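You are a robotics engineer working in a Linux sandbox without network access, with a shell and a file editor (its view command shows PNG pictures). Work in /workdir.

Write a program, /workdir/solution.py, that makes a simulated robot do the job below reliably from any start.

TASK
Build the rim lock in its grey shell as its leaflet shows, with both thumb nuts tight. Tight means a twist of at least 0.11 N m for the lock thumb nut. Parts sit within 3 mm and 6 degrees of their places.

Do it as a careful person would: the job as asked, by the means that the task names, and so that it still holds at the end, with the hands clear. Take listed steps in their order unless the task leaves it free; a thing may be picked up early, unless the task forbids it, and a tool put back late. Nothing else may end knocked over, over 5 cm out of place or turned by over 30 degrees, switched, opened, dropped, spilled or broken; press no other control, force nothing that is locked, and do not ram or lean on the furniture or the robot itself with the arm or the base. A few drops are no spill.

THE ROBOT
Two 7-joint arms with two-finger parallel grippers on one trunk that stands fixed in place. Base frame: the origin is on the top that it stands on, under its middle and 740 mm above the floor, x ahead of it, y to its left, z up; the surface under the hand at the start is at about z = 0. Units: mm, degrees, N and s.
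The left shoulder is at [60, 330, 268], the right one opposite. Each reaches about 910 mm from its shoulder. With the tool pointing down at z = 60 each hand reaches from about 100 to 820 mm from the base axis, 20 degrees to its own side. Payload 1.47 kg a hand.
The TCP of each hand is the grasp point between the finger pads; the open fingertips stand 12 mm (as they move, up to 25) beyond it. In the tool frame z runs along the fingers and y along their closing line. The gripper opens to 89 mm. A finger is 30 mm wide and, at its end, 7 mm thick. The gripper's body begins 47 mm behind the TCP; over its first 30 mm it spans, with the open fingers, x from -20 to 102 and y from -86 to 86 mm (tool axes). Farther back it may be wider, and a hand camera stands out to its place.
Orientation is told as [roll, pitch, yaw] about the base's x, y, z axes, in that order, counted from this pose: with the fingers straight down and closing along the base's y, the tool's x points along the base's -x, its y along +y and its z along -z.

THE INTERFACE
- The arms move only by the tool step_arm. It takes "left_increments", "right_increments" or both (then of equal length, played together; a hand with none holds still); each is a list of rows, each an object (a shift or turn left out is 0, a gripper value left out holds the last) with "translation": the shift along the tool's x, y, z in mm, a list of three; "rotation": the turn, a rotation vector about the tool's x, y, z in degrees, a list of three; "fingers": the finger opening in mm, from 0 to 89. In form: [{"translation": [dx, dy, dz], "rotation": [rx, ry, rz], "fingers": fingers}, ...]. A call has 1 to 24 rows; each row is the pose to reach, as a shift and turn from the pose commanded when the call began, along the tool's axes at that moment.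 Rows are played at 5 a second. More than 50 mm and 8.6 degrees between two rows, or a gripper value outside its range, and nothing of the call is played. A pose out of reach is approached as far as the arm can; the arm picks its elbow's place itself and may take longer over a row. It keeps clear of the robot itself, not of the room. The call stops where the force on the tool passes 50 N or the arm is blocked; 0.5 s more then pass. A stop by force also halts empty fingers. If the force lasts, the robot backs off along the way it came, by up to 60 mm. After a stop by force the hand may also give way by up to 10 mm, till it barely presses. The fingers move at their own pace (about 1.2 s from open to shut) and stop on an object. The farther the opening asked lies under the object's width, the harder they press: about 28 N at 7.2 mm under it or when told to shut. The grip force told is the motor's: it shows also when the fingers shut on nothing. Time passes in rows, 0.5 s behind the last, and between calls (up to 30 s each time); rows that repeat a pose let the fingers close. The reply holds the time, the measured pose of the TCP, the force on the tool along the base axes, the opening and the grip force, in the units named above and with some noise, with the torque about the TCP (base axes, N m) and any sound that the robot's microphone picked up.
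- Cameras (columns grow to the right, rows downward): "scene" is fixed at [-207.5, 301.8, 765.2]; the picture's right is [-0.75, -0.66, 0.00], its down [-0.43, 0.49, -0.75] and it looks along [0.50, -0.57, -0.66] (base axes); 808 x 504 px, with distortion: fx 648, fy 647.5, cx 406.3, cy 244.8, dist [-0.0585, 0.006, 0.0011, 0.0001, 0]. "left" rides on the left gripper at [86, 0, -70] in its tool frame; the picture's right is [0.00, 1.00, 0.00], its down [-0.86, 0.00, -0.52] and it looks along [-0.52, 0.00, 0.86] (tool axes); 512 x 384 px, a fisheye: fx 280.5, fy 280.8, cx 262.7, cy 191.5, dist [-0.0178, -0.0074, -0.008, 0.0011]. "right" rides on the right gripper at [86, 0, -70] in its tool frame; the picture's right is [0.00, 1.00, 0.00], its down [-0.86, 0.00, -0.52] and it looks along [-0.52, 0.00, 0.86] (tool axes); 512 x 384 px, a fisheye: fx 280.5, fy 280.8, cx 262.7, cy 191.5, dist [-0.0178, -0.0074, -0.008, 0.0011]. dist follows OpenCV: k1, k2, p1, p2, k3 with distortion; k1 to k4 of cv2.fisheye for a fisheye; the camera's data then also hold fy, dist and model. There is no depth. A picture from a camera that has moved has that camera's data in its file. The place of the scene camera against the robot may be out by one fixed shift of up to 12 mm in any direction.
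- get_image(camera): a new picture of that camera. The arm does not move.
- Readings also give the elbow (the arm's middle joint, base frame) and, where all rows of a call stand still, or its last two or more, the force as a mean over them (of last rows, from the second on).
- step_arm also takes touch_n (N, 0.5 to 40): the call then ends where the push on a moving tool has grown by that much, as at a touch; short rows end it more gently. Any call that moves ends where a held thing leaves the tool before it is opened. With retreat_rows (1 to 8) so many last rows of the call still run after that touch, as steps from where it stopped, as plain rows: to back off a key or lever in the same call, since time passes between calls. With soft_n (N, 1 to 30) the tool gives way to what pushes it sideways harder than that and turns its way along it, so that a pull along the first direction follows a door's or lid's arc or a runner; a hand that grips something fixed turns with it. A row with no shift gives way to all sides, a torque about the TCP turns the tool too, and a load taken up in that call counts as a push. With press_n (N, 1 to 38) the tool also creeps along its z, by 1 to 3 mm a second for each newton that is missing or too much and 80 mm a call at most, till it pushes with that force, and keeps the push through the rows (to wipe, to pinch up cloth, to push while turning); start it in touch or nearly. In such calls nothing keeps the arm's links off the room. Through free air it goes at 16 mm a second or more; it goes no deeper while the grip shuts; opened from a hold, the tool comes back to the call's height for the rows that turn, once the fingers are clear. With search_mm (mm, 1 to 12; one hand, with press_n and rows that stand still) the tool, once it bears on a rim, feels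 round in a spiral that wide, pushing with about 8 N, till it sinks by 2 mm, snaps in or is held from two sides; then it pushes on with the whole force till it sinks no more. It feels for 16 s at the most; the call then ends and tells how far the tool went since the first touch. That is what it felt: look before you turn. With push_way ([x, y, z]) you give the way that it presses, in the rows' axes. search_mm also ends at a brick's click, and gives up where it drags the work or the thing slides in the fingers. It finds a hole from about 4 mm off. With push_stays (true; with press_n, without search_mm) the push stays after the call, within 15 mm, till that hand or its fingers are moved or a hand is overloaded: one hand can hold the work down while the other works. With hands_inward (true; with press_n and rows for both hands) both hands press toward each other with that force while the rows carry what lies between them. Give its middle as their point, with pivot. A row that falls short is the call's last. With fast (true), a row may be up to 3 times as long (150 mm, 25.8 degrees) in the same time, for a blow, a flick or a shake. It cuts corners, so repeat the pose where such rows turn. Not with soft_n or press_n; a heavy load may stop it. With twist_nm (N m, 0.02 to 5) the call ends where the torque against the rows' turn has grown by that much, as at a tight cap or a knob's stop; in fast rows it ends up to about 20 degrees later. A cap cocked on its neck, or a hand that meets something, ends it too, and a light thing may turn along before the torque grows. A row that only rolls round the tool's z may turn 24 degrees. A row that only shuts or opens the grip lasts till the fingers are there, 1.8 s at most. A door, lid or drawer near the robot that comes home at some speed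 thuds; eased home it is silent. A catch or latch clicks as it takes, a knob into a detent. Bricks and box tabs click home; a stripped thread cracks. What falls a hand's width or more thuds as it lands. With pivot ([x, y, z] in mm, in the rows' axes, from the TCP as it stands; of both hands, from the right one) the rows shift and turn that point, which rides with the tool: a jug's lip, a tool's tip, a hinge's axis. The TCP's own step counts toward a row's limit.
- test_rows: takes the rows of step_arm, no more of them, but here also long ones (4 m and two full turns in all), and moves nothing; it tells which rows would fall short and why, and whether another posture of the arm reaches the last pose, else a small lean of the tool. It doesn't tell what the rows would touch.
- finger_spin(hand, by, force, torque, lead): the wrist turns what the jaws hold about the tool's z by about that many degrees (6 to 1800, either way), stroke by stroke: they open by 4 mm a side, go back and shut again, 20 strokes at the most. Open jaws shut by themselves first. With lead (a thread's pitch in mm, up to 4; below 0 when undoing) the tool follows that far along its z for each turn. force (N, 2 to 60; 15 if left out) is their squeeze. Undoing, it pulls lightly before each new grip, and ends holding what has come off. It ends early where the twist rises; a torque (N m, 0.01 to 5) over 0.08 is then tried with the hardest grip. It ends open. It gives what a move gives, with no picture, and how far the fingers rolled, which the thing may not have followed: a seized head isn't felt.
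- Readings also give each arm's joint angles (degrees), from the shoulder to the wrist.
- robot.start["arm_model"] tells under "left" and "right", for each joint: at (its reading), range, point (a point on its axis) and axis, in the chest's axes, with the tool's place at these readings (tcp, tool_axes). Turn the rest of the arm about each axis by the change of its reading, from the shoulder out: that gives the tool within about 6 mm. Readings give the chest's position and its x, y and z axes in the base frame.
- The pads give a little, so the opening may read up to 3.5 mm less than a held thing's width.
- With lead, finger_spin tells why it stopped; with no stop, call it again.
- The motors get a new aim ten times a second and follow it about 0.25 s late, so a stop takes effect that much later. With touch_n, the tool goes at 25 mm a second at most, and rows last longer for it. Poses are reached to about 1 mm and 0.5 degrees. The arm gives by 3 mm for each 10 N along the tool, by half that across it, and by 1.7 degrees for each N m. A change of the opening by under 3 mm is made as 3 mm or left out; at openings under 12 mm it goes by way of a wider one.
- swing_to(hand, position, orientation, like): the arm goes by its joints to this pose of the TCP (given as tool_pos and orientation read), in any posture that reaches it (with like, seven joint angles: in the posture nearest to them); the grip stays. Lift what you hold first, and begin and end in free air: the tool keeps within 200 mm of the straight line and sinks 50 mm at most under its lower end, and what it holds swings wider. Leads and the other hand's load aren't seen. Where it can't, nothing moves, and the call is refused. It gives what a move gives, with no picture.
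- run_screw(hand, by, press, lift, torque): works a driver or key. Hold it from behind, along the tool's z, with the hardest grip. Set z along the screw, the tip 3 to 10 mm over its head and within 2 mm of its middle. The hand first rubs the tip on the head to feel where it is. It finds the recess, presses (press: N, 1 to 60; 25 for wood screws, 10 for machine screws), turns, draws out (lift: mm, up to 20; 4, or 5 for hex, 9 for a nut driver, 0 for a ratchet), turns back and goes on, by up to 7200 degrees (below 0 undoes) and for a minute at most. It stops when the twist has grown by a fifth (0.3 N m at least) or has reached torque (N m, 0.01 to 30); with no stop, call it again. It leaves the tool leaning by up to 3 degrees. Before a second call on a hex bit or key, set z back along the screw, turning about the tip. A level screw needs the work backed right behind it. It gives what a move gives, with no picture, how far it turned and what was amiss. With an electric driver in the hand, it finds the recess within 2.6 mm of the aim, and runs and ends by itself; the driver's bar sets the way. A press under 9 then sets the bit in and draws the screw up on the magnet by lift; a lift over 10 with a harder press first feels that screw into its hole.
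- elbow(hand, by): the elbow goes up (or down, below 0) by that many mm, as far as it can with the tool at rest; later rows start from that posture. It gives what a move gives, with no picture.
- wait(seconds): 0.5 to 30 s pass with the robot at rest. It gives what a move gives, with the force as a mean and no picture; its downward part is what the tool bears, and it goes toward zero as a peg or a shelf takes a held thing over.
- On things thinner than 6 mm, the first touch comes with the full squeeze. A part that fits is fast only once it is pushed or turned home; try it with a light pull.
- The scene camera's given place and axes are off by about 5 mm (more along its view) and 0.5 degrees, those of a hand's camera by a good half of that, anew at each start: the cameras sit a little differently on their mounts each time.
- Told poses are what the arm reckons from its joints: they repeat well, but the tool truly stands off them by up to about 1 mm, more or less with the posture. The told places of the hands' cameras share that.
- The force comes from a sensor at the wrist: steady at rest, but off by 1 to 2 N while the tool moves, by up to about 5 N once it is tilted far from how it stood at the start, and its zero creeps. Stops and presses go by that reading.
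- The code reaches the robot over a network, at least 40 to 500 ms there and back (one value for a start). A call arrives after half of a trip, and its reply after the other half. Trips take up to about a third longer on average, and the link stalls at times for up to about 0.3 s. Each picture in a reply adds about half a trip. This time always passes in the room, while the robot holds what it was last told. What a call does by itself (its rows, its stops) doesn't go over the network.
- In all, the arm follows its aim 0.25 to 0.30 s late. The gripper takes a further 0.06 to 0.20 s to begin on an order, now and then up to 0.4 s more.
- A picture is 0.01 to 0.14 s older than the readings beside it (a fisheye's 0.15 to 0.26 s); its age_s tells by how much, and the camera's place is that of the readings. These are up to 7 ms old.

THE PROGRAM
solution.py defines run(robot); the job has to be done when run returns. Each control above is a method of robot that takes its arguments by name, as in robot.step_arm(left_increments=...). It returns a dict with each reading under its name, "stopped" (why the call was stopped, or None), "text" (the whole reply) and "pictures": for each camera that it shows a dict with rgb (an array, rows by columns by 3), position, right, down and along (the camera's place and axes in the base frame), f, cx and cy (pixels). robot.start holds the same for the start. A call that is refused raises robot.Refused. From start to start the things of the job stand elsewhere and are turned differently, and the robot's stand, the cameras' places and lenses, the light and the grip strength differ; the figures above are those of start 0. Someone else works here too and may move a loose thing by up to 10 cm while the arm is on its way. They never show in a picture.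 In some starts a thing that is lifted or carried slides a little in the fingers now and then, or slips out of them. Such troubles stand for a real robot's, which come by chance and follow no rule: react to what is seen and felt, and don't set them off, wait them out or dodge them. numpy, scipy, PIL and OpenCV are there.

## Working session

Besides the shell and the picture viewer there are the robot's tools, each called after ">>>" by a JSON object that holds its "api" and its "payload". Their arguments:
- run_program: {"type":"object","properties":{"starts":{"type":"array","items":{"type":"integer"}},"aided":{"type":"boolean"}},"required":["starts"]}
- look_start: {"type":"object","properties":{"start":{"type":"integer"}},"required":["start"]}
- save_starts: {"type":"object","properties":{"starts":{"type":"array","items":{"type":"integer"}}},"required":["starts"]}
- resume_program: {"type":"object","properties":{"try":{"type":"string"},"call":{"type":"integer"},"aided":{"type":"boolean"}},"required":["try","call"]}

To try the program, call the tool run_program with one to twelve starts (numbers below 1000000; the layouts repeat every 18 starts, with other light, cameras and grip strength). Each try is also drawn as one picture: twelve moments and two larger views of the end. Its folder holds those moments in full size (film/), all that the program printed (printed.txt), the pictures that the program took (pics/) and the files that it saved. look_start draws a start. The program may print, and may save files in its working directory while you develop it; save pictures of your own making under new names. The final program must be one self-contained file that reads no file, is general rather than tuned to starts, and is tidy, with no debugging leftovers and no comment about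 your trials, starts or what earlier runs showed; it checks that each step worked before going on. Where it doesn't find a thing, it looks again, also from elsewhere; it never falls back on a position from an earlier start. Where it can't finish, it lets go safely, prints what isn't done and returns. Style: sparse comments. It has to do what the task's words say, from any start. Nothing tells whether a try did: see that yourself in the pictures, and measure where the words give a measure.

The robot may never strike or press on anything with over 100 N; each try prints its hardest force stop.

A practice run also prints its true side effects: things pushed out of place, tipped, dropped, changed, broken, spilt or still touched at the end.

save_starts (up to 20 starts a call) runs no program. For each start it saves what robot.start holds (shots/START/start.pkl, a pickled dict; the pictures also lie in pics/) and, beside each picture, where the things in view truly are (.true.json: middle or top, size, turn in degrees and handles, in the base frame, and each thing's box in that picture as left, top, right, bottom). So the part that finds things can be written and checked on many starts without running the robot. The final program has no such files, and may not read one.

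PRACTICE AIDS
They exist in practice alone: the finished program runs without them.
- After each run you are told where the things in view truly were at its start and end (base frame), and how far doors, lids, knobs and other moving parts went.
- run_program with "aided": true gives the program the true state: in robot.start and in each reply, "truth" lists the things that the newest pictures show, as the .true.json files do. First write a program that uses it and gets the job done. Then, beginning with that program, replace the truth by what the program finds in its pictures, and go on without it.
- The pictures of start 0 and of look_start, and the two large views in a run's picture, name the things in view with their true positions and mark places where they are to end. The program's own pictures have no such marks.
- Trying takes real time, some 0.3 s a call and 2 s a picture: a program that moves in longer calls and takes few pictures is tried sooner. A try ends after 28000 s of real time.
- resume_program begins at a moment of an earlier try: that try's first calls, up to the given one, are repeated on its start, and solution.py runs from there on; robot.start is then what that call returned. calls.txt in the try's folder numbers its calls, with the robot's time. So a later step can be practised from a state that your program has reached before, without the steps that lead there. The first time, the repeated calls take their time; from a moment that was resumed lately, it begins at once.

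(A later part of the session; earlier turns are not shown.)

```bash
cd /workdir && cat src/f_volume.py src/g_find.py
```

```text
# ---------------------------------------------------------------- finding a part that has tumbled

def voxel_marks(view, tint, points, things, wanted):
    """For each point, whether the view shows it, how near it is to an edge that no known thing explains, and its colours."""
    uv, size = view.pixels(points), view.clear.shape
    nearest, drawn = np.full(size, 1e4, np.float32), np.zeros(size, np.uint8)
    for part in things:
        skin = apply(part.pose, part.skin)
        u, v = view.pixels(skin).round().astype(int).clip(0, (size[1] - 1, size[0] - 1)).T
        np.minimum.at(nearest, (v, u), np.linalg.norm(skin - view.eye, axis=1))
        for centre, normal in zip(*view.edges(*part.thing, [other.thing for other in things if other is not part])[2:]):
            cv2.line(drawn, *[tuple((centre + normal[::-1] * (side, -side)).round().astype(int)) for side in (3, -3)], 1, 3)
    seen = view.shows(uv) & (np.linalg.norm(points - view.eye, axis=-1) < view.sample(uv, cv2.erode(nearest, np.ones((5, 5)))) + 7)
    edges = (cv2.Canny((np.sqrt(view.image) * 16).astype(np.uint8), 25, 50, L2gradient=True) > 0) & (drawn == 0) & (view.clear > 0)
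    layers = [np.exp(-cv2.distanceTransform((~edges).astype(np.uint8), cv2.DIST_L2, 3) / 3)]
    for colour in wanted:
        same = [(view.pixels(apply(part.pose, P)), 0) for part in things for P, painted in part.shape.patches
                if painted == colour or (painted, colour) == (GREY, DARK)]
        layers.append(colours(view, tint)[..., colour] / np.float32(255) * (1 - np.float32(0.6) * cv2.dilate(paint(size, same), np.ones((3, 3)))))
    layers.append(np.zeros(size) if view.news is None else view.news)
    return seen, np.stack([view.sample(uv, layer.astype(np.float32)) for layer in layers]) * seen


def novelty(skin, views, others):
    """Above 0 where a thing with this skin would explain what is new in the views, below 0 where nothing is new."""
    hits = area = new = 0.0
    for view in views:
        if view.news is not None:
            u, v = view.pixels(skin[view.visible(skin, others)]).round().astype(int).T
            body = np.zeros_like(view.clear)
            body[v, u] = 1
            body = cv2.morphologyEx(body, cv2.MORPH_CLOSE, np.ones((7, 7)))
            hits, area, new = hits + np.sum(view.news * body), area + body.sum(), new + np.sum(view.news * cv2.dilate(body, np.ones((31, 31))))
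    return (2 * hits - 0.4 * (area + new)) / (area + new + 200)


class Volume:
    """What the views tell about the space round a point: a layer for edges, one for each colour and one for what is new."""

    def __init__(self, part, views, tint, point, table, things):
        self.cell, half = 2 + (part.length > 140), 75 + part.length / 2
        self.origin, self.wanted = np.r_[point[:2] - half, table - 4], sorted({colour for colour in part.shape.paints if colour is not None})
        self.size = (np.array([2 * half, 2 * half, 132]) / self.cell).astype(int)
        points = (np.indices(self.size).reshape(3, -1).T * self.cell + self.origin).astype(np.float32)
        layers = shown = compared = np.float32(0)
        for view in views:
            seen, found = voxel_marks(view, tint, points.reshape(self.size[0], -1, 3), things, self.wanted)
            layers, shown, compared = layers + found, shown + seen, compared + seen * (view.news is not None)
        layers[:-1] /= shown + 0.7
        layers[-1] = (layers[-1] / (compared + 0.3)) ** 1.5
        layers[:-1] *= np.where(compared > 1, 0.4 + 0.6 * layers[-1] ** 0.5, 1)
        self.layers = (layers ** 2).reshape(-1, *self.size).astype(np.float32)
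        for thing in things:
            self.layers[:, *self.index(apply(thing.pose, thing.skin) - UP * 1.5)] -= 0.3
        self.layers[:, [0, -1]] = self.layers[:, :, [0, -1]] = self.layers[..., [0, -1]] = -0.5
        self.points = points

    def index(self, P):
        return np.moveaxis(((P - self.origin) / self.cell + 0.5).astype(np.int32).clip(0, self.size - 1), -1, 0)

    def score(self, probes, R, t):
        return sum(layer[*self.index(np.einsum("nij,mj->nmi", R, P, optimize=True) + t[:, None])].mean(1) * weight
                   for layer, (P, weight) in zip(self.layers, probes))

    def poses(self, part, count=16):
        """The poses that fit best, by hill climbing from many random ones."""
        rng, shape = np.random.default_rng(0), part.shape
        probes = [(shape.points, 1), *((shape.skin(3.0, colour), 0.6 / len(self.wanted)) for colour in self.wanted), (part.skin, 0.5)]
        probes = [(rng.permutation(P)[:80] - part.centre, weight) for P, weight in probes]
        odds = self.layers.sum(0).clip(0).ravel().astype(float) ** 3
        R = Rotation.random(100000, rng).as_matrix()
        R[::2] = turn(rng.uniform(0, 360, (50000, 1)) * UP) @ turn(rng.normal(0, 8, (50000, 3)) + rng.choice([0, 0, 180], (50000, 1)) * (1, 0, 0))
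        t = self.points[rng.choice(len(odds), len(R), p=odds / odds.sum())] - np.einsum("nij,nj->ni", R, rng.choice(probes[0][0], len(R)))
        score = np.concatenate([self.score(probes, R[k:k + 5000], t[k:k + 5000]) for k in range(0, len(R), 5000)])
        for keep, step in ((4000, 5), (2000, 4), (1000, 3), (600, 2), (400, 1)):
            order = np.argsort(-score)[:keep]
            R, t, score = R[order], t[order], score[order]
            for _ in range(25):
                move = rng.normal(0, step, (keep, 6)) * (rng.random((keep, 6)) < 0.5)
                R1 = R @ turn(move[:, 3:] * (4, *[min(4, 130 / part.length)] * 2))
                t1 = t + np.einsum("nij,nj->ni", R, move[:, :3])
                score1 = self.score(probes, R1, t1)
                better = score1 > score
                R[better], t[better], score[better] = R1[better], t1[better], score1[better]
        found = []
        for k in np.argsort(-score):
            T = frame(t[k], R[k]) @ frame(-part.centre)
            if len(found) < count and all(np.abs(apply(T, part.marks) - apply(other, part.marks)).max() > 4 for other in found):
                found.append(T)
        return found

# ---------------------------------------------------------------- finding the parts

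BENCH = (-60, -860), (800, 300)
SURE = 1.0


class Finder(Bench):
    """Looks the bench over and finds the things on it."""

    def polar(self, arm, azimuth, radius, z, lean):
        return frame(arm.base + heading(azimuth) * radius + UP * z, tool(azimuth + 180, lean))

    def withdraw(self, arm):
        """Takes the hand straight up and away from the trunk."""
        arm.line(raised(arm.aim, max(0, 370 - arm.aim[2, 3])), step=45, rest=0)
        if arm is self.arm and bearing(arm.aim[:3, 3] - arm.base) > 50 and arm.aim[2, 3] > 300:
            arm.line(moved(arm.aim, (arm.base + heading(40) * 380 - arm.aim[:3, 3]) * (1, 1, 0)), step=45, rest=0)

    def make_room(self):
        self.withdraw(self.idle)
        self.withdraw(self.arm)
        T = self.polar(self.idle, 45, 330, 420, 0)
        self.idle.swing(T, self.idle.posture(T))

    def survey(self, offset=0):
        """New views of the whole bench from high above."""
        places = [(a, 250, 320, 12) for a in (-75, -30, 15, 60)] + [(a, 470, 320, 22) for a in (65, 35, 5, -25, -55)]
        views = []
        self.withdraw(self.arm)
        for azimuth, *rest in places:
            T = self.polar(self.arm, azimuth + offset, *rest)
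            if self.arm.aim[2, 3] < 300:
                views += self.views_from([T])
            elif self.hop(T, self.arm.posture(T)):
                views.append(self.arm.look())
        if len(views) < 5:
            raise Trouble("the bench can't be looked over")
        self.views, self.tint = views, table_tint(views)

    def sweep(self):
        """New views of the whole bench from as low as is safe."""
        views = []
        for k, (radius, step) in enumerate(((170, 45), (330, 27), (490, 19), (640, 15))):
            for azimuth in np.arange(-100, 85, step)[::(-1) ** k]:
                point = self.arm.base + heading(azimuth) * radius
                if np.all((point[:2] > BENCH[0]) & (point[:2] < BENCH[1])):
                    views += self.view_of(point, 230, 25, 0)
        return views

    def find_shell(self):
        shape = self.shell.shape
        found = Chart(self.views, self.tint, *BENCH, 20, 4, self.posts).matches(shape, [flat(0, 0, 22, a) for a in range(0, 360, 6)], 1)
        if not found or found[0][0] < 0.55:
            return False
        poses = [fit(shape, found[0][1] @ flat(0, 0, 0, a), self.views, (9, 9, 0, 0, 0, 5), reaches=(7, 5, 3, 2)) for a in (0, 180)]
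        self.shell.pose = max(poses, key=lambda T: self.merit(shape, T, self.views, (), ()))
        return True

    def paper_chart(self, known):
        chart = Chart(self.views, self.tint, (-200, -900), (900, 640), 2, 4, known)
        chart.layers[PAPER] = ramp(cv2.blur(chart.layers[PAPER], (11, 11)), 0.03, 0.2) * ramp(chart.layers[BARE], 0.8, 0.4)
        return chart

    def find_leaflets(self):
        """The nearest leaflet is fitted with its slope; any other big sheet counts as a block of its height."""
        shape, known = leaflet_shape(), self.posts + [self.shell.cloud]
        self.tall = []
        for score, T in self.paper_chart(known).matches(shape, [flat(0, 0, 0, a) for a in range(0, 360, 3)], 1):
            if score > 0.5:
                self.tall.append(apply(fit(shape, T, self.views, (8, 8, 0, 0, 0, 3), reaches=(9, 7, 5, 3, 2)), leaflet_skin()))
        chart = self.paper_chart(known + self.tall)
        rest = chart.points[::3, ::3][ndimage.binary_opening(chart.layers[PAPER] > 0.6, np.ones((13, 13)))[::3, ::3]]
        self.blocks = np.vstack([rest + UP * z for z in range(10, 275, 22)])

    def measure_shell(self):
        """Views the shell from all round and feels its floor, which also tells how the camera sits on the hand."""
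        arm, shell = self.arm, self.shell
        centre, points, views = shell.pose[:3, 3] + UP * 10, self.obstacles(), []
        out = bearing(centre - arm.base) + 180
        for spin, pitch, roll in ((-100, 0, 0), (-100, 25, 0), (-55, -10, 0), (0, -15, 0), (0, 15, 0), (0, 5, 20), (0, 5, -20),
                                  (50, 10, 0), (100, -15, 0), (100, 25, 0), (100, 0, 0)):
            T = viewing(centre, tool(out + spin, pitch, roll), 185, 25)
            if arm.posture(T) is not None and self.is_free(T, points, 15, 85):
                views += self.views_from([T])
        shell.pose = calibrate(shell.shape, shell.pose, views, 3)
        T = min((shell.pose @ frame((50, 0, reach_of_tips(0)), tool(a)) for a in range(0, 360, 90)), key=lambda T: gap(arm.aim, T)[1] +
                500 * (not self.can_work_at(T)))
        arm.grip(0, 1)
        self.travel(raised(T, 60))
        if arm.feel(raised(T, 7), 4) or arm.feel(raised(T, -6)):
            miss = arm.pose[2, 3] - T[2, 3]
            note("floor", miss, arm.mount)  # DEBUG
            if abs(miss) < 3:
                shell.pose = calibrate(shell.shape, raised(shell.pose, miss), views, 0, (3, 2, 1.5, 1.5))
        self.move(raised(T, 60), fingers=89)
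        self.table = shell.pose[2, 3] - 22
        note("calibrated", len(views), arm.mount, shell.pose[:3, 3], yaw_of(shell.pose), agreement(shell.shape, shell.pose, views))  # DEBUG

    def merit(self, shape, T, views, others, known):
        """How well colours and edges in the views bear out the shape at T: about 1.7 for a true fit."""
        scores, weights = np.array([likeness(shape, T, view, self.tint, known) for view in views]).T
        edges = agreement(shape, T, views, others)[0]
        return scores @ weights / (weights.sum() + 10) + edges + 1.5 * max(edges - 0.6, 0)

    def refine(self, part, T, views, reaches=(6, 4, 3, 2, 1.5, 1.5)):
        tilt = part.tilts
        return fit(part.shape, T, views, (4, 4, 0.3 + tilt, tilt, tilt, 8 * (part.period > 90)), self.things(part), reaches, axes=frame(T[:3, 3]))

    def read_spindle(self, knob, view):
        """Adds the view's votes on how the knob's square spindle is turned, and turns the knob's pose to the winner."""
        spindle, head = spindle_shape(0.7), Shape().tube(0, 0, 11.7, 31, 45).tube(0, 0, 24, 51, 71)
        shifts = np.mgrid[-3:4, -3:4].reshape(2, -1)
        for k in range(len(self.votes)):
            _, P, uv, normals = view.edges(spindle, knob.pose @ flat(0, 0, 0, 2 * k), [(head, knob.pose)])
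            if len(P):
                strength, weight = np.sqrt(view.slopes(uv, normals, 3)[1].clip(0, 30)), 1 + 5 * (apply(inv(knob.pose), P)[:, 2] < 0.1)
                self.votes[k] += (weight @ np.take_along_axis(strength, np.round(normals @ shifts + 6).astype(int), 1)).max() / (weight.sum() + 10)
        k = (ndimage.gaussian_filter1d(self.votes, 1.5, mode="wrap").argmax() + 22) % 45 - 22
        knob.pose, self.votes = knob.pose @ flat(0, 0, 0, 2 * k), np.roll(self.votes, -k)
        note("    spindle", 2 * k, truth_error(self, knob))  # DEBUG

    def search(self, part, views, low, high, cell, known):
        """The likeliest places of the part in this area, as (merit, pose), best first."""
        found, others = [], self.things(part)
        for rest in part.rests:
            chart = Chart(views, self.tint, low, high, rest[2, 3] + part.face, cell * (1 + (part.length > 140)), known)
            step = min(30, int(700 / part.length))
            for _, T in chart.matches(part.shape, [flat(0, 0, self.table, a) @ rest for a in range(0, part.period, step)], 5):
                point = T[:3, 3] + UP * part.face
                near = [view for view in views if view.shows(view.pixels(point))]
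                near = sorted(near, key=lambda view: np.linalg.norm(view.eye - point))[:4]
                if near:
                    poses = [self.refine(part, frame(T[:3, 3], turn(UP * a) @ T[:3, :3]), near) for a in part.doubts]
                    found.append(max(((self.merit(part.shape, P, near, others, known), P) for P in poses), key=lambda pair: pair[0]))
        return sorted(found, key=lambda pair: -pair[0])

    def clouds(self, *but):
        return self.posts + self.tall + [part.cloud for part in self.located(*but)]

    def spot_parts(self):
        """Rough places for all parts, the plainest first."""
        for part in sorted(self.parts, key=lambda part: -part.length * (1 + 2 * (part.is_knob))):
            if not part.seated:
                found = self.search(part, self.views, *BENCH, 2, self.clouds(part))
                part.pose = found[0][1] if found and found[0][0] > 0.9 else None
        note("spotted", [part.name for part in self.parts if part.pose is None], "missing")  # DEBUG

    def inspect(self, point, low=False, spins=(70, -70), views=()):
        """Adds close views of a point from several sides."""
        side, views = np.sign(wrist_turn(self.arm.base, self.arm.aim) + 1e-6), list(views)
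        for spin in spins:
            avoid = [view for view in views if view.news is None]
            views += low and self.view_of(point - UP * 15, 195, 42, side * spin, avoid) or self.view_of(point, 170, 25, side * spin, avoid)
        return views

    def portraits(self):
        """Views of the shell, from the same places each time, with what has changed since it was last in order."""
        if not self.stands:
            views = []
            for spin in (130, 45, -45, -130):
                views += self.view_of(self.shell.middle, 215, 25, spin, views)
            self.stands = [view.hand for view in views]
        views = list(self.views_from(self.stands[::1 if wrist_turn(self.arm.base, self.arm.aim) > 0 else -1]))
        for view, old in itertools.product(views, self.record):
            if gap(view.hand, old.hand)[0] < 4:
                view.compare(old)
        return views

    def recognise(self, part, views, point):
        """Looks for the part in close views of a point."""
        known = self.clouds(part, *(other for other in self.parts if not other.seated and other.pose is not None and
                                    np.linalg.norm(other.middle - point) < 25))
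        found = self.search(part, views, point[:2] - 130, point[:2] + 130, 1.5, known)
        note("  recognise", [(m, *T[:3, 3]) for m, T in found[:2]])  # DEBUG
        found = [(merit + 0.12, T) for merit, T in found if merit > SURE]
        if part.fallen or not found or found[0][0] < 1.4:
            if len(views) < 3:
                views[:] = self.inspect(point, spins=(130, 0, -130), views=views)
            found.append(self.hunt(part, views, point))
            note("  hunt", int(100 * found[-1][0]), apply(found[-1][1], part.centre), yaw_of(found[-1][1]), tilt_of(found[-1][1]), true_list(part))  # DEBUG
        found = [(merit - np.linalg.norm(apply(T, part.centre) - point) / 1000, T) for merit, T in found if merit > SURE]
        part.pose = max(found, key=lambda pair: pair[0])[1] if found else None
        if found and part.is_lever:
            self.tell_side(part, views)
        return bool(found)

    def tell_side(self, lever, views):
        """Only its gates show which way up a lever lies."""
        others, about = self.things(lever), lever.pose @ frame(lever.centre)
        poses = [about @ twist([0, 0, 0, a, 0, 0]) @ frame(-lever.centre) for a in (0, 180)]
        marks = [agreement(lever.shape, fit(lever.shape, T, views, (2, 2, 1, 0.5, 0.5, 3), others, (3, 2, 1.5, 1.5)), views, others)[0] for T in poses]
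        lever.pose = poses[np.argmax(marks + 0.004 * np.sign([T[2, 2] for T in poses]))]
        note("  side", tilt_of(lever.pose), 100 * abs(marks[0] - marks[1]))  # DEBUG

    def hunt(self, part, views, point):
        """The part's likeliest pose near a point, however it lies, as (merit, pose)."""
        near = [other for other in self.located(part) if np.linalg.norm(other.middle - point) < 280]
        others, about = [other.thing for other in near], frame(part.weight)

        def rated(T):
            for reaches in ((6, 4, 3), (3, 2, 1.5, 1.5)):
                T = part.tidied(fit(part.shape, T, views, (3, 3, 3, 8, 8, 8 * (part.period > 90)), others, reaches, T @ about))
            skin = apply(T, part.skin)
            sunk = np.min([skin[:, 2] - self.table] + [shape.depth(apply(inv(P), skin)) for shape, P in others], 0)
            likely = 0.07 * np.sign(T[2, 2] + 0.2) - 5 * np.mean(sunk < -1.3) - max(sunk.min() - 5, 0)
            return self.merit(part.shape, T, views, others, ()) + novelty(skin, views, others) + likely, T

        seeds = Volume(part, views, self.tint, point, self.table, near).poses(part) + [T for T in [part.pose] if T is not None]
        found = sorted(map(rated, seeds), key=lambda pair: pair[0])[-2:]
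        found += [rated(T @ about @ frame(R=turn(180 * axis)) @ inv(about)) for _, T in found for axis in np.eye(3)]
        return max(found, key=lambda pair: pair[0])

    def guesses(self, part):
        """Places where the part may be, with ever more effort."""
        if part.pose is not None:
            yield part.middle
        if part.fallen:
            yield apply(self.shell.pose, (0, 0, 10))
        self.survey(10)
        self.spot_parts()
        if part.pose is not None:
            yield part.middle
        views = self.sweep()
        for merit, T in self.search(part, views, *BENCH, 2, self.posts + self.tall + [self.shell.cloud])[:3]:
            if merit > 0.45:
                yield apply(T, part.centre)

    def find(self, part):
        """Fixes the part's pose from close by. Returns the views that show it."""
        last = part.pose
        for point in self.guesses(part):
            views = self.portraits() if part.fallen and np.linalg.norm(point - self.shell.middle) < 170 else []
            for again in (False, True):
                views = self.inspect(point, part.is_knob, views=[view for view in views if view.news is not None])
                if not views or not self.recognise(part, views, point):
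                    break
                if again or np.linalg.norm((part.middle - point)[:2]) < 40:
                    self.votes = np.zeros(45)
                    for view in views if part.is_knob and tilt_of(part.pose) < 20 else ():
                        self.read_spindle(part, view)
                    return views
                point = part.middle
        part.pose = last
        raise Missing(f"the {part.name} is not to be found")

    def clutter(self, views, low, high, *but):
        """A chart's points at table height and which of them hold something unknown."""
        chart = Chart(self.views + views, self.tint, low, high, 1, 3, self.posts + [part.cloud for part in self.located(*but)])
        taken = ndimage.binary_erosion(ndimage.binary_opening(chart.seen & (chart.layers[BARE] < 0.4), np.ones((3, 3))))
        return chart, taken
```

```bash
cd /workdir && cat src/h_plan.py
```

```text
# ---------------------------------------------------------------- choosing a grip

LEANS = (0, 12, -12, 22, -22, 32, -32, 42, -42)
LEANINGS = np.array([tool(0, pitch, roll) for pitch in range(-35, 81, 5) for roll in range(-45, 46, 5)])


class Plan:
    """A grip in use. hold is the tool's pose in the part's frame, span the gap that the fingers need to come down."""

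    def __init__(self, grip, hold, span, cost, lean=0, skew=0):
        self.grip, self.hold, self.span, self.cost, self.lean, self.skew = grip, hold, span, cost, lean, skew
        self.opening = self.room = self.seat = None


def usual_plans(part):
    """The part's own grips, also leaning and askew."""
    for grip, lean in itertools.product(part.grips, LEANS):
        for extra, skew in itertools.product(grip.turns, (0,) if grip.turns is AROUND else (0, 15, -15, 28, -28)):
            span = grip.width / np.cos(np.radians(skew)) + 28 * abs(np.tan(np.radians(skew)))
            cost = abs(lean) / 4 + abs(skew) / 2 + 3 * (part.length > 140) * abs(heading(extra)[1]) + 1 + part.is_knob * heading(4 * extra)[0]
            yield Plan(grip, grip.hold(extra + skew, lean), span, cost, lean, skew)


def pinch_turns(pose):
    """Tool turns that close along one of the pose's axes, or a little more level than it, with their costs."""
    for axis, level, lean in itertools.product([*pose[:3, :3].T, *-pose[:3, :3].T], (0, 15, 30), (0, 15, -15, 30, -30, 42, -40, 54, 63)):
        slope = np.degrees(np.arcsin(axis[2].clip(-1, 1)))
        roll = np.sign(slope) * max(abs(slope) - level, 0)
        if abs(slope) > level - 10 and abs(roll) < 48 and np.hypot(lean, roll) < 64:
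            yield turn(UP * (bearing(axis) - 90)) @ turn([roll, 0, 0]) @ tool(0, lean), np.hypot(lean, roll) / 10


def finger_room(tips, width, points):
    """How much wider than width each finger can open among the points, all in the tool's axes."""
    depth = tips[:, 2:] - points[:, 2]
    room = np.abs(points[:, 1] - tips[:, 1:2]) - width[:, None] / 2
    in_the_way = (np.abs(points[:, 0] - tips[:, :1]) < 14.8) & (depth > -0.3) & (room > -1)
    return np.where(in_the_way, room - np.where(depth > 7.3, 14.4, 7), 9).min(1, initial=9)


def pinches(part, near):
    """Ways to take a part that lies anyhow. They cost more the less they bite and the less upright they can set it down."""
    near = near[part.shape.depth(apply(inv(part.pose), near)) < 30]
    skin = apply(part.pose, part.shape.skin(1 + part.length / 60))
    anchors, floor = np.random.default_rng(0).permutation(skin)[:120], skin[:, 2].min()
    for R, cost in pinch_turns(part.pose):
        q, weight = (skin @ R).astype(np.float32), apply(part.pose, part.weight) @ R
        tilts = np.degrees(np.arccos((LEANINGS[:, 2] @ R.T @ part.pose[:3, 2]).clip(-1, 1)))
        cost += part.detour + np.abs(tilts - part.lies).min() / 4
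        for depth, shift in itertools.product((3, 7), (-8, 0, 8)):
            tips = anchors @ R + (shift, 0, depth)
            for _ in range(2):
                bite = np.minimum(14 - np.abs(q[:, 0] - tips[:, :1]), tips[:, 2:] - q[:, 2])
                sides = [np.where(bite > 0, side * q[:, 1], -1e4) for side in (1, -1)]
                high, low = (y.max(1) for y in sides)
                tips[:, 1], width = (high - low) / 2, high + low
                under = floor - tips @ R[2] + 14 * abs(R[2, 0]) + (width.clip(0) / 2 + 9) * abs(R[2, 1])
                tips[:, 2] += under.clip(0) / R[2, 2]
            pads = [(y > y.max(1, keepdims=True) - 0.8) * bite.clip(0, 6) for y in sides]
            first, second = (pad @ q[:, ::2] / (pad.sum(1, keepdims=True) + 1e-6) for pad in pads)
            bite, slope = np.minimum(*(pad.max(1) for pad in pads)), np.linalg.norm(first - second, axis=1) / width.clip(8)
            lever = np.linalg.norm(np.insert((first + second) / 2, 1, tips[:, 1], 1) - weight, axis=1)
            costs = cost + 2 * (6 - bite) + 12 * slope + lever / 6 + 4 * (7 - width).clip(0)
            good = np.flatnonzero((bite > 1.4) & (slope < 0.7) & (width < 78) & (under < 0.5))
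            good = good[finger_room(tips[good], width[good], near @ R) > 0.8]
            for k in good[np.argsort(costs[good])[:4]]:
                hold = inv(part.pose) @ backed(frame(R @ tips[k], R), reach_of_tips(width[k]))
                yield Plan(Grip(0, 0, 0, float(width[k]), None, None), hold, float(width[k]), costs[k])


@functools.cache
def fingertips(opening):
    return hand_shape(opening).skin(0.7, PADS)


def relief(points, low, size):
    """The height of the topmost point over each millimetre of a square."""
    heights, cells = np.full((size, size), -99, np.float32), (points[:, :2] - low).round().astype(int)
    inside = np.all((cells >= 0) & (cells < size), 1)
    np.maximum.at(heights, tuple(cells[inside].T), points[inside, 2])
    return heights


def resting(heights, points):
    """For each place on a relief but its border, how far down the points can come."""
    under, size = -relief(points * (1, 1, -1), -40, 81), len(heights) - 80
    found = np.full((size, size), -99, np.float32)
    for i, j in np.argwhere(under < 20):
        np.maximum(found, heights[i:i + size, j:j + size] - under[i, j], out=found)
    return found


def shifted(heights, shift):
    return np.roll(heights, -shift[:2].round().astype(int), (0, 1))


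class Planner(Finder):
    """Chooses how to take a part and where to put it."""

    def around(self, T, *but):
        points = self.obstacles(*but)
        return points[np.linalg.norm(points[:, :2] - T[:2, 3], axis=1) < 300].astype(np.float32)

    def wrist_cost(self, T):
        return (wrist_turn(self.arm.base, T) / 80) ** 2

    def seat_for(self, part, plan, points):
        """The best of the part's equal seats for this grip and its cost; no seat if the grip won't do in the shell."""
        if plan.grip.spare is not None and (part.is_knob or not (plan.lean or plan.skew)):
            tools = [(self.shell.pose @ seat @ plan.hold, seat) for seat in part.seats()]
            for T, seat in sorted(tools, key=lambda pair: self.wrist_cost(pair[0]))[:3]:
                if self.can_work_at(T) and room_for(raised(T, part.drop), plan.grip.width + 2 * plan.grip.spare, points) > -1.2:
                    return seat, self.wrist_cost(T)
        return None, part.detour * (not plan.grip.is_pinch)

    def neighbours(self, part, views):
        """The known things near a part, and the unknown ones as columns."""
        points = self.around(part.pose, part)
        if part.bottom > self.table + 4:
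            return points
        chart, taken = self.clutter(views, part.middle[:2] - 90, part.middle[:2] + 90)
        feet = chart.points[taken]
        for other in self.located():
            feet = feet[np.min([other.shape.depth(apply(inv(other.pose), feet + UP * z)) for z in (0, 10, 20)], 0) > 4]
        return np.vstack([points] + [feet + UP * z for z in (1, 10, 20, 30, 38)])

    def clearance(self, part, plan, points):
        """Sets the plan's opening. Returns the room that the hand then has on its way to the part."""
        grip, T = plan.grip, part.pose @ plan.hold
        low = T if grip.floor is None else raised(T, grip.floor - grip.tip + 1)
        for spare in (5, 2.5, 1.5)[:2 + grip.is_pinch]:
            plan.opening = plan.span + 2 * spare
            room = room_for(low, plan.opening, points)
            if room > 0 or not grip.is_pinch:
                room = min(room, room_for(low, plan.span + 1, points) + 2, *(room_for(backed(T, d), plan.opening, points) for d in (10, 20, 45)))
            if room > 1.5:
                break
        return room

    def cheapest(self, part, plans, near, failed):
        inside, own, best = self.around(self.shell.pose, part), apply(part.pose, part.skin), None
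        plans = [plan for plan in plans if plan.span < 82 and (part.pose @ plan.hold)[2, 2] < -0.42]
        for plan in plans:
            plan.cost += self.wrist_cost(part.pose @ plan.hold)
            for distance, angle in (gap(plan.hold, hold) for hold in failed):
                plan.cost += 25 * np.exp(-(angle / 15) ** 2 - (distance / 12) ** 2)
        for plan in sorted(plans, key=lambda plan: plan.cost):
            grip, T = plan.grip, part.pose @ plan.hold
            if best and plan.cost > best.cost:
                break
            if lowest(T, grip.width, 4) < 10 or (part.is_knob and lowest(T, plan.span + 10) < self.table):
                continue
            room = plan.room = self.clearance(part, plan, near)
            plan.cost += max(0, 6 - room) / 2 + (room < 0.5) * (20 - 3 * room)
            if (best and plan.cost > best.cost) or (grip.is_pinch and room < -1):
                continue
            if ((plan.lean or plan.skew or grip.is_pinch) and room_for(T, plan.opening, own) < 0.5) or not self.can_work_at(T):
                continue
            plan.seat, cost = self.seat_for(part, plan, inside)
            plan.cost += cost
            if (not best or plan.cost < best.cost) and self.clears_body(T, plan.opening):
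                best = plan
        return best

    def choose(self, part, near, failed):
        """The cheapest way to take the part from where it lies, or None."""
        plans = [self.cheapest(part, usual_plans(part), near, failed) if tilt_of(part.pose) < 7 + part.tilts or part.is_knob else None]
        if not plans[0] or plans[0].cost > 30:
            near = near[near[:, 2] > part.bottom + 0.7]
            plans.append(self.cheapest(part, pinches(part, near), near, failed))
        best = min(filter(None, plans), key=lambda plan: plan.cost, default=None)
        best and note("  plan", "pinch" if best.grip.is_pinch else (best.grip.across, best.lean, best.skew), tilt_of(part.pose @ best.hold @ np.diag([1, -1, -1, 1])), "cost", best.cost, "span", best.span, "opening", best.opening, "seat", best.seat is not None)  # DEBUG
        return best

    def slides(self, part, near):
        """For each direction, the shift that the part has room for and is best gripped after, as (cost, shift)."""
        near = near[part.shape.depth(apply(inv(part.pose), near)) < 60]
        tops = near[near[:, 2] > apply(part.pose, part.weight)[2]]
        walls = near[spatial.cKDTree(tops[:, :2]).query(near[:, :2])[0] < 0.1]
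        for way in map(heading, yaw_of(part.pose) + np.arange(0, 360, 45)):
            depths, found = [part.shape.depth(apply(inv(part.pose), walls - way * d)) for d in range(25)], [(85, way * 6)]
            for d in (4, 8, 12, 18, 24):
                if max(np.sum(depth < -0.2) for depth in depths[:d + 1]) > 1.5 * np.sum(depths[0] < -0.2) + 3:
                    break
                costs = [plan.cost for plan in pinches(part, near - way * d) if plan.span > 7]
                found.append((min(costs + [55]) + 8 * ramp(depths[d], 14, 0).sum() / ramp(depths[0], 14, 0).sum().clip(1) - min(d, 12) / 2, way * d))
                if d > 8 and found[-1][0] < 25:
                    break
            yield min(found, key=lambda pair: pair[0])

    def push_for(self, part, near, failed):
        """A pose and opening from which a fingertip shifts the part, the shift, and whether it gets behind the part for that."""
        skin, low, options = apply(part.pose, part.shape.skin(1.0)), part.middle[:2] - 120, []
        reliefs, slides = [relief(points, low, 241) for points in (skin, near)], list(self.slides(part, near))
        places = np.dstack([*np.indices((161, 161)) + (low + 40)[:, None, None], np.zeros((161, 161))])
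        for yaw, pitch, roll, opening in itertools.product((0, 90, 180, 270), (0, 22, -22, 42, -38), (0, 20, -20), (0, 50)):
            R = tool(yaw_of(part.pose) + yaw, pitch, roll)
            hand = fingertips(opening) @ R.T
            tip = hand[hand[:, 2] < hand[:, 2].min() + 0.3]
            tip = tip[(tip @ R[:, 1] > 0) == (tip[0] @ R[:, 1] > 0)].mean(0)
            on_part, on_others = (resting(heights, hand - tip) for heights in reliefs)
            for cost, shift in slides:
                floor = np.max([shifted(on_others, shift * share) for share in np.linspace(0, 1, 7)], 0).clip(part.bottom) + 0.8
                z = np.maximum(cv2.dilate(on_part, np.ones((3, 3))), floor)
                bite, miss = (shifted(on_part, unit(shift) * 5) - z).clip(0, 4), places - part.middle * (1, 1, 0)
                gain = np.where(bite > 1, 8 + 3 * bite, 2 * (on_part - floor).clip(-99, 4)) - np.abs(np.cross(miss, unit(shift))[..., 2]) / 3
                best = np.unravel_index((gain - np.linalg.norm(miss, axis=2) / 20).argmax(), gain.shape)
                T = frame(places[best] + UP * z[best] - tip, R)
                cost += np.hypot(pitch, roll) / 15 + self.wrist_cost(T) - gain[best] + 99 * (gain[best] < -5)
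                cost += sum(12 * (unit(shift) @ way > 0.9) * (1 + (gap(T, other)[1] < 30)) for other, way in failed)
                options.append((cost, T, opening, shift, bite[best] > 1))
        for cost, T, opening, shift, behind in sorted(options, key=lambda option: option[0])[:200]:
            if self.can_work_at(T) and all(room_for(moved(T, step), opening, near) > -0.3 for step in (0, shift, 20 * UP)):
                note("  push", cost, apply(inv(self.shell.pose), apply(T, UP * reach_of_tips(opening))), T[:3, 2] @ self.shell.pose[:3, :3], opening, shift @ self.shell.pose[:3, :3], behind)  # DEBUG
                failed.append((T, unit(shift)))
                return T, opening, shift, behind
        raise Trouble(f"the {part.name} is out of reach")

    def uprights(self, part):
        """Poses of the held part on the table at the origin, as upright as the hand can lean, then ever less so."""
        hold, last, goal = inv(self.inside), -20, part.lies * self.plan.grip.is_pinch
        poses = [np.eye(4)] * bool(hold[2, 2] < -0.6) + [frame(R=R) @ self.inside for R in LEANINGS]
        for P in sorted(poses, key=lambda P: abs(tilt_of(P) - goal) - tilt_of(P @ hold) / 10):
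            P = moved(P, -apply(P, part.centre))
            bottom, fingers = apply(P, part.shape.vertices)[:, 2].min(), lowest(P @ hold, self.arm.width + 10)
            P = raised(P, -min(bottom, fingers + 0.5))
            if abs(tilt_of(P) - goal) > last + 8 and fingers > bottom - 12 and lowest(P @ hold, self.arm.width + 10, 4) > 8:
                last = abs(tilt_of(P) - goal)
                yield P

    def free_places(self, part):
        """Poses on bare table from which the held part is easily taken again, best first."""
        chart, taken = self.clutter([], *BENCH)
        spots = chart.points[::6, ::6].reshape(-1, 3) * (1, 1, 0)
        room = 3 * ndimage.distance_transform_edt(~taken & chart.seen)[::6, ::6].ravel() - part.length / 2
        points = self.obstacles()
        room = np.minimum(room, spatial.cKDTree(points[::4, :2]).query(spots[:, :2])[0] - part.length / 2)
        cost = np.abs(np.linalg.norm(spots - self.arm.base, axis=1) - 380) / 40 + np.linalg.norm(spots - self.arm.aim[:3, 3], axis=1) / 120
        cost += np.maximum(0, 45 + 25 * self.plan.grip.is_pinch - room) / 3 + 100 * (room < 15) + 100 * (np.linalg.norm(spots, axis=1) < 240)
        cost += np.maximum(0, np.degrees(np.arctan2(*(spots - self.arm.base).T[1::-1])) - 45)
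        inside = self.around(self.shell.pose)
        again = [plan for plan in usual_plans(part) if plan.cost < 2.1 and self.seat_for(part, plan, inside)[0] is not None][::1 + 2 * (part.period < 180)]
        for upright, spot in itertools.product(itertools.islice(self.uprights(part), 6), spots[np.argsort(cost)[:40]]):
            poses = [flat(*spot, a) @ upright for a in range(0, 360, 20)]
            costs = [self.wrist_cost(P @ inv(self.inside)) - 9 * part.is_knob * P[:3, 2] @ unit(spot - self.arm.base) +
                     min([self.wrist_cost(flat(*spot, yaw_of(P)) @ plan.hold) for plan in again] or [0]) for P in poses]
            for k in np.argsort(costs)[:4 + 8 * self.plan.grip.is_pinch]:
                T = poses[k] @ inv(self.inside)
                if min(room_for(pose, self.arm.width + 12, points) for pose in (T, backed(T, 45))) > 8 and self.can_work_at(T):
                    yield poses[k]
                    break
```

```bash
cd /workdir && cat src/i_work.py
```

```text
# ---------------------------------------------------------------- taking up and putting down

class Picker(Planner):
    """Takes parts up, keeps an eye on them and puts them down."""

    def holds(self):
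        return self.held is not None and self.arm.width > max(self.plan.grip.width - 4, 0.6)

    def approach(self, part, plan, views):
        """Brings the hand over the part and looks once more. Returns the pose to grip at."""
        self.travel(backed(part.pose @ plan.hold, 45))
        view, others = self.arm.look(), self.things(part)
        pose = fit(part.shape, self.refine(part, part.pose, views + [view]), [view], (0.3, 0.3, 0, 0, 0, 0), others, (3, 2, 1.5), frame(part.middle))
        merit = self.merit(part.shape, pose, [view], others, ())
        note("  pick", merit, truth_error(self, part))  # DEBUG
        if merit < 0.6 - 0.3 * plan.grip.is_pinch:
            raise Trouble(f"the {part.name} is no longer where it was")
        part.pose = pose
        if part.is_knob and tilt_of(pose) < 20:
            self.read_spindle(part, view)
        return pose @ plan.hold

    def descend(self, part, plan, T):
        """Feels the way down round the part. Returns the pose to grip at, put right by the touch."""
        arm, grip = self.arm, plan.grip
        self.move(arm.toward(backed(T, 32)), rest=4, fingers=plan.opening)
        if grip.floor is None:
            if arm.feel(backed(T, 20), 4) or arm.feel(T):
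                note("  touch", gap(arm.pose, T)[0])  # DEBUG
                if gap(arm.pose, T)[0] > 3 * grip.is_pinch:
                    raise Trouble(f"the fingers met something above the {part.name}")
                return backed(arm.pose, 0.3)
            return T
        low = raised(T, grip.floor - grip.tip + reach_of_tips(plan.opening) - reach_of_tips(grip.width))
        touched = arm.feel(backed(low, 8), 4) or arm.feel(low) or (not self.is_in_shell(part) and arm.feel(raised(low, -4)))
        miss = arm.pose[2, 3] - low[2, 3]
        note("  floor", touched, miss)  # DEBUG
        if miss > 3:
            raise Trouble(f"the fingers met something above the {part.name}")
        if touched and not plan.lean:
            part.pose, T = raised(part.pose, miss), raised(T, miss)
        return T

    def pick(self, part, plan, views):
        arm, grip = self.arm, plan.grip
        T = self.descend(part, plan, self.approach(part, plan, views))
        arm.settle(T)
        if gap(arm.pose, T)[0] > 2 + grip.is_pinch:
            raise Trouble(f"the hand does not get to the {part.name}")
        arm.grip(0 if grip.is_pinch else max(grip.width - 8, 0), 4)
        note("  width", arm.width)  # DEBUG
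        if not (min(max(grip.width - 3.5, 0.6), 4) if grip.is_pinch else grip.width - 3.5) < arm.width < plan.span + 2.5 + 4 * grip.is_pinch:
            raise Trouble(f"the {part.name} is not between the fingers")
        self.held, self.plan = part, plan
        if grip.is_pinch:
            grip.width, self.inside = arm.width, inv(plan.hold)
        else:
            self.see_grip(part, plan, arm.look())

    def see_grip(self, part, plan, view):
        """Finds how the shutting fingers have shifted the part."""
        axes = flat(*apply(view.hand, UP * reach_of_tips(view.width)), bearing(view.hand[:3, 1]) - 90)
        tilt, spin = part.tilts / 3, (1.5 + abs(plan.skew) / 4) * (part.period > 90 or tilt_of(part.pose) > 20)
        poses = [fit(part.shape, axes @ flat(0, 0, 0, a) @ inv(axes) @ part.pose, [view], (0.1, 0.5, 0, tilt, tilt, spin), axes=axes,
                     reaches=(4, 3, 2, 1.5)) for a in {0, plan.skew / 2, plan.skew}]
        part.pose = max(poses, key=lambda pose: agreement(part.shape, pose, [view])[0])
        if part.is_knob:
            self.read_spindle(part, view)
        self.inside, self.match = inv(view.hand) @ part.pose, agreement(part.shape, part.pose, [view])[0]
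        note("  gripped", self.match, truth_in_hand(self, part.pose))  # DEBUG

    def lift(self):
        arm = self.arm
        if self.plan.grip.is_pinch or self.is_in_shell(self.held):
            self.move(raised(arm.aim, 25), rest=0, step=5, touch_n=20)
            self.move(raised(arm.aim, 25), rest=0)
        else:
            self.move(raised(arm.aim, 8), rest=0, step=8)
            self.move(backed(arm.aim, 40), rest=0)

    def see_held(self, view):
        """Follows the part where it has plainly slid in the fingers. False if it can't be made out."""
        part, hand = self.held, view.hand
        if not self.holds():
            raise Trouble(f"the {part.name} has slipped out")
        axes, kept = hand @ frame((0, 0, reach_of_tips(self.arm.width) - 5 - 9 * part.is_knob)), hand @ self.inside
        part.pose, best = kept, agreement(part.shape, kept, [view])[0]
        wide = part.length > 140
        sigma, reaches = ((3, 1, 2, 3, 3, 3), (12, 9, 6, 4, 3, 2, 1.5)) if wide else ((2, 0.3, 0.3, 0.3, 2, 0.3), (6, 4, 3, 2, 1.5, 1.5))
        starts = [(x, 0, z, 0, a, 0) for z, x, a in itertools.product((0, 2, 4.5), (0, 3, -3), (0, 5, -5))]
        if part.is_knob:
            sigma, starts = (1, 0.5, 1, 2, 3, 0), [(0, 0, z, b, a, 0) for z, b, a in itertools.product((0, 2, 4.5), (0, 4, -4), (0, 5, -5, 11, -11))]
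        for k, start in enumerate(starts):
            if k and best > 0.75 * self.match:
                break
            pose = fit(part.shape, axes @ twist(np.array(start)) @ inv(axes) @ kept, [view], sigma, axes=axes, reaches=reaches)
            match = agreement(part.shape, pose, [view])[0]
            if match > max(best + 0.12, 0.75 * self.match * (k > 0)) and np.abs(apply(pose, part.skin) - apply(kept, part.skin)).max() > 1.2 - wide:
                part.pose, best = pose, match
            note("    in hand", k, best, match, untwist(inv(axes) @ pose @ inv(kept) @ axes), part.pose is not kept, truth_in_hand(self, part.pose)) if k == 0 or part.pose is pose else 0  # DEBUG
        if part.is_knob and part.pose[2, 3] > 55:
            self.read_spindle(part, view)
        self.inside = inv(hand) @ part.pose
        return best > 0.5 * self.match

    def let_go(self, pose, spare):
        arm, part = self.arm, self.held
        arm.play([raised(arm.aim, 0.3)] * 4, max(arm.width, self.plan.grip.width) + 2 * spare)
        self.held, part.pose = None, pose
        self.back_off()

    def back_off(self):
        arm = self.arm
        arm.aim = arm.pose
        arm.line(backed(arm.aim, 48), rest=0, step=12)
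        arm.line(raised(arm.aim, max(0, 50 - lowest(arm.aim, 89))), 89, rest=0)

    def put_down(self, part):
        """Sets the held part on a free spot of the table."""
        arm = self.arm
        if not self.plan.grip.is_pinch and not self.see_held(arm.look()):
            self.inside = inv(self.plan.hold)
        for P in itertools.islice(self.free_places(part), 12):
            T = raised(P, self.table) @ inv(self.inside)
            try:
                self.travel(raised(T, 55))
            except NoWay:
                continue
            if not arm.feel(raised(T, 10), 4):
                arm.feel(raised(T, -5 - 10 * self.plan.grip.is_pinch))
            note("  put down", P[:2, 3], tilt_of(P), arm.pose[2, 3] - T[2, 3])  # DEBUG
            if arm.pose[2, 3] < T[2, 3] + 15 + 25 * self.plan.grip.is_pinch:
                part.fallen |= self.plan.grip.is_pinch
                return self.let_go(P, 5 + 7 * self.plan.grip.is_pinch)
            self.move(raised(T, 55))
        raise Trouble(f"there is no room for the {part.name}")

    def push(self, part, near, failed):
        """Shifts a part that can't be gripped a little way with a fingertip: from behind, or else by rubbing on its top."""
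        arm = self.arm
        T, opening, shift, behind = self.push_for(part, near, failed)
        arm.grip(opening, 1)
        self.travel(raised(T, 45))
        part.fallen = True
        if arm.feel(raised(T, 8), 4) or arm.feel(raised(T, -10 * (not behind))):
            note("    rub", arm.pose[2, 3] - T[2, 3])  # DEBUG
            arm.line(moved(arm.aim, shift), step=2, rest=0, press_n=4, push_way=(-arm.aim[2, :3]).tolist())
        elif behind:
            arm.line(moved(arm.aim, shift + 2 * unit(shift)), step=2, touch_n=15)
        note("    pushed", (arm.pose - T)[:3, 3] @ self.shell.pose[:3, :3], arm.force)  # DEBUG
        arm.aim = arm.pose
        arm.line(moved(arm.aim, 3 * UP - unit(shift)), rest=0)
        arm.line(raised(arm.aim, 45), rest=0, step=12)
        arm.grip(89, 1)

    def recover(self):
        """After a mishap, empties the hand and gets it clear."""
        arm = self.arm
        arm.aim = arm.pose
        if self.holds():
            arm.line(raised(arm.aim, max(0, 58 - apply(arm.aim @ self.inside, self.held.skin)[:, 2].min())), step=10)
            return self.put_down(self.held)
        if self.held:
            part, self.held = self.held, None
            part.pose, part.fallen = flat(*(apply(arm.pose @ self.inside, part.centre) - part.centre)[:2], 10), True
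            part.pose = raised(part.pose, (15 + 33 * part.is_knob) * self.is_in_shell(part))
        if arm.aim[2, 3] < 100:
            arm.grip(arm.width + 6, 3)
            self.back_off()
        arm.grip(89, 1)


# ---------------------------------------------------------------- building the lock

NUDGES = [(0, 0, 0)] + [(x * r, y * r, 0) for r in (0.8, 1.5) for x, y in ((0, 1), (0, -1), (1, 0), (-1, 0))]
TWISTS = [(0, 0, 0), (0, 0, 7), (0, 0, -7)] + NUDGES[1:5] + [(0, 0, a * side) for a in (15, 23, 31, 39) for side in (1, -1)]
TIGHT = 0.16


class Worker(Picker):
    """Sets the parts in, one after the other."""

    upset = False

    def watch(self, view):
        if not self.see_held(view) or tilt_of(self.inside @ self.plan.hold) > 7 + 10 * self.held.is_knob:
            raise Trouble(f"the {self.held.name} has turned in the fingers")

    def see_shell(self, view):
        """Where the shell appears from the arm's present posture."""
        others = [part.thing for part in self.parts if part.seated or part is self.held]
        self.drift = fit_group([self.shell.thing], [view], (0.3, 0.3, 0, 0, 0, 0.05), self.shell.pose, others, (3, 2, 1.5))
        note("    shell", untwist(inv(self.shell.pose) @ self.drift @ self.shell.pose), agreement(self.shell.shape, self.drift @ self.shell.pose, [view], others))  # DEBUG

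    def target(self):
        part, seat = self.held, self.plan.seat
        if part.is_knob:
            follower = self.named["follower"]
            return follower.pose @ inv(follower.seat) @ seat
        return self.shell.pose @ seat

    def over(self, height, nudge=(0, 0, 0)):
        """The tool's pose that holds the part this high over its seat."""
        return self.drift @ self.target() @ flat(*nudge[:2], height, nudge[2]) @ inv(self.inside)

    def line_up(self, heights):
        arm = self.arm
        for k, height in enumerate(heights):
            self.move(arm.toward(self.over(height)), rest=0)
            view = arm.look()
            self.watch(view)
            self.see_shell(view)
            if k and gap(arm.pose, self.over(height))[0] < 0.5:
                break
        arm.settle(self.over(heights[-1]))

    def height(self):
        return self.arm.pose[2, 3] - self.over(0)[2, 3]

    def lower(self, part, nudge):
        """Lowers the part until it bears on something. True if it is far enough down."""
        arm = self.arm
        for force in (3, 5):
            arm.feel(self.over(-3, nudge), force=force)
            note("  down", nudge, self.height(), untwist(inv(self.over(0, nudge)) @ arm.pose)[:2], arm.force)  # DEBUG
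            if not self.holds():
                raise Trouble(f"the {part.name} has slipped out")
            if self.height() < part.drop + 2.4:
                return True
        return False

    def set_in(self, part):
        arm, near = self.arm, part.clears + 4
        self.drift = np.eye(4)
        self.travel(self.over(max(near + 15, 45 - part.seat[2, 3])))
        self.line_up((near + 15, near, near))
        for k, nudge in enumerate(TWISTS if part.is_knob else NUDGES):
            if k:
                self.move(raised(arm.aim, 3), step=3)
                if k % 2:
                    self.watch(arm.look())
                arm.settle(self.over(self.height(), nudge))
            if self.lower(part, nudge):
                return
        raise Trouble(f"the {part.name} does not go in")

    def tighten(self, nut):
        arm, seat = self.arm, self.shell.pose @ nut.seat
        self.held, nut.pose = None, seat
        for _ in range(5):
            reply = self.link.call("finger_spin", hand=arm.name, by=1800, torque=TIGHT, lead=1.0, force=15)
            note("  spin", reply["stopped"], reply.get("fingers rolled"), arm.pose[:3, 3] - (seat @ self.plan.hold)[:3, 3], [l for l in reply["text"].split("\n") if "sound" in l])  # DEBUG
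            if reply["stopped"] or arm.pose[2, 3] < (seat @ self.plan.hold)[2, 3] - 4:
                break
        if "torque asked for" not in (reply["stopped"] or ""):
            raise Trouble(f"the {nut.name} is not tight")
        self.back_off()

    def offset(self, part):
        """How far the part is from the nearest of its seats: across, in height and in degrees."""
        errors = [untwist(inv(self.shell.pose @ seat @ frame(part.centre)) @ part.pose @ frame(part.centre)) for seat in part.seats()]
        error = min(errors, key=lambda error: np.linalg.norm(error[3:]))
        return np.linalg.norm(error[:2]), abs(error[2]), np.linalg.norm(error[3:5 if part.is_nut else 6])

    def sits(self, part):
        across, height, angle = self.offset(part)
        return np.hypot(across, height) < 2.3 and height < 1.8 and angle < 4.8

    def check(self, part, views):
        """Whether the views show the part in its place."""
        others = self.things(part)
        sigma = (2, 2, 0.7, 1, 1, 4 * (not part.is_nut))
        part.pose = fit(part.shape, part.pose, views, sigma, others, (5, 4, 3, 2, 1.5, 1.5), part.pose @ frame(part.centre))
        merit = self.merit(part.shape, part.pose, views, others, ())
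        note("  check", part.name, self.offset(part), merit, agreement(part.shape, part.pose, views, others), truth_error(self, part))  # DEBUG
        part.seated = self.sits(part) and merit > 0.65
        part.fallen |= not part.seated
        return part.seated

    def confirm(self, part):
        views = self.portraits()
        if self.check(part, views):
            self.record = views
        return part.seated

    def uncover(self, part):
        """Moves the cover aside, since the missing part may lie under it."""
        cover = self.named["cover"]
        if not (part.fallen or part is cover or cover.seated or cover.pose is None):
            spot = cover.middle
            self.install(cover, aside=True)
            part.pose = flat(*spot[:2])

    def attempt(self, part, aside, failed):
        """Takes the part one step nearer to its place. True once it is there."""
        before, views = part.pose, self.find(part)
        if self.sits(part) and not part.is_nut and self.confirm(part):
            return True
        if before is None or gap(before, part.pose)[0] > 5:
            failed.clear()
            self.pushes = []
        near, (across, height, angle) = self.neighbours(part, views), self.offset(part)
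        plan, on_stud = self.choose(part, near, failed), part.is_nut and across < 2.5 and height < 8 and angle < 4
        self.tries += 1
        if not plan or ((plan.room < 0.5 or plan.cost > 45 + 100 * part.is_knob) and self.tries % 3 and self.is_in_shell(part)):
            self.push(part, near, self.pushes)
            return False
        failed.append(plan.hold)
        self.pick(part, plan, views)
        failed.clear()
        if not on_stud:
            self.lift()
            if plan.seat is None or aside:
                self.put_down(part)
                return aside
            self.set_in(part)
        if part.is_nut:
            self.tighten(part)
        else:
            self.let_go(self.target(), plan.grip.spare)
        return self.confirm(part)

    def install(self, part, aside=False):
        failed, lost, self.pushes, self.tries = [], False, [], 0
        for _ in range(20):
            try:
                if self.upset:
                    self.recover()
                    self.upset = False
                if self.attempt(part, aside, failed):
                    return
            except Missing:
                if lost:
                    raise
                lost = True
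                self.uncover(part)
            except Trouble as trouble:
                print(f"{trouble}; trying again")
                self.upset = True
        raise Trouble(f"the {part.name} is not in its place")

    def review(self, parts):
        """Sets in again what later work has disturbed."""
        for _ in range(3):
            loose = [part for part in parts if not self.check(part, self.record)]
            if not loose:
                return
            for part in loose:
                self.record = []
                self.install(part)
        raise Trouble("the parts don't stay in their places")

    def build(self):
        self.make_room()
        for offset in (0, 15, -15):
            self.survey(offset)
            if self.find_shell():
                break
        else:
            raise Trouble("the shell is not to be found")
        self.find_leaflets()
        self.measure_shell()
        self.record = self.portraits()
        self.spot_parts()
        for k, part in enumerate(self.parts):
            note("==", part.name, self.link.readings["time_s"], len(LOG)); TAG[0] = part.name  # DEBUG
            if part.name == "cover":
                self.review([self.parts[0], *self.parts[3:k]])
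            self.install(part)

    def finish(self):
        """Leaves the hand empty and well clear of the work."""
        try:
            if self.upset or self.held:
                self.recover()
            self.move(raised(self.arm.aim, max(0, 170 - self.arm.aim[2, 3])))
        except Trouble as trouble:
            print(f"{trouble}.")
        undone = [part.name for part in self.parts if not part.seated]
        print(f"Not in place: {', '.join(undone)}." if undone else "The lock is built and both thumb nuts are tight.")


def run(robot):
    worker = Worker(robot)
    try:
        worker.build()
    except Trouble as trouble:
        print(f"Stopping: {trouble}.")
    finally:  # DEBUG
        dump()  # DEBUG
    worker.finish()
```

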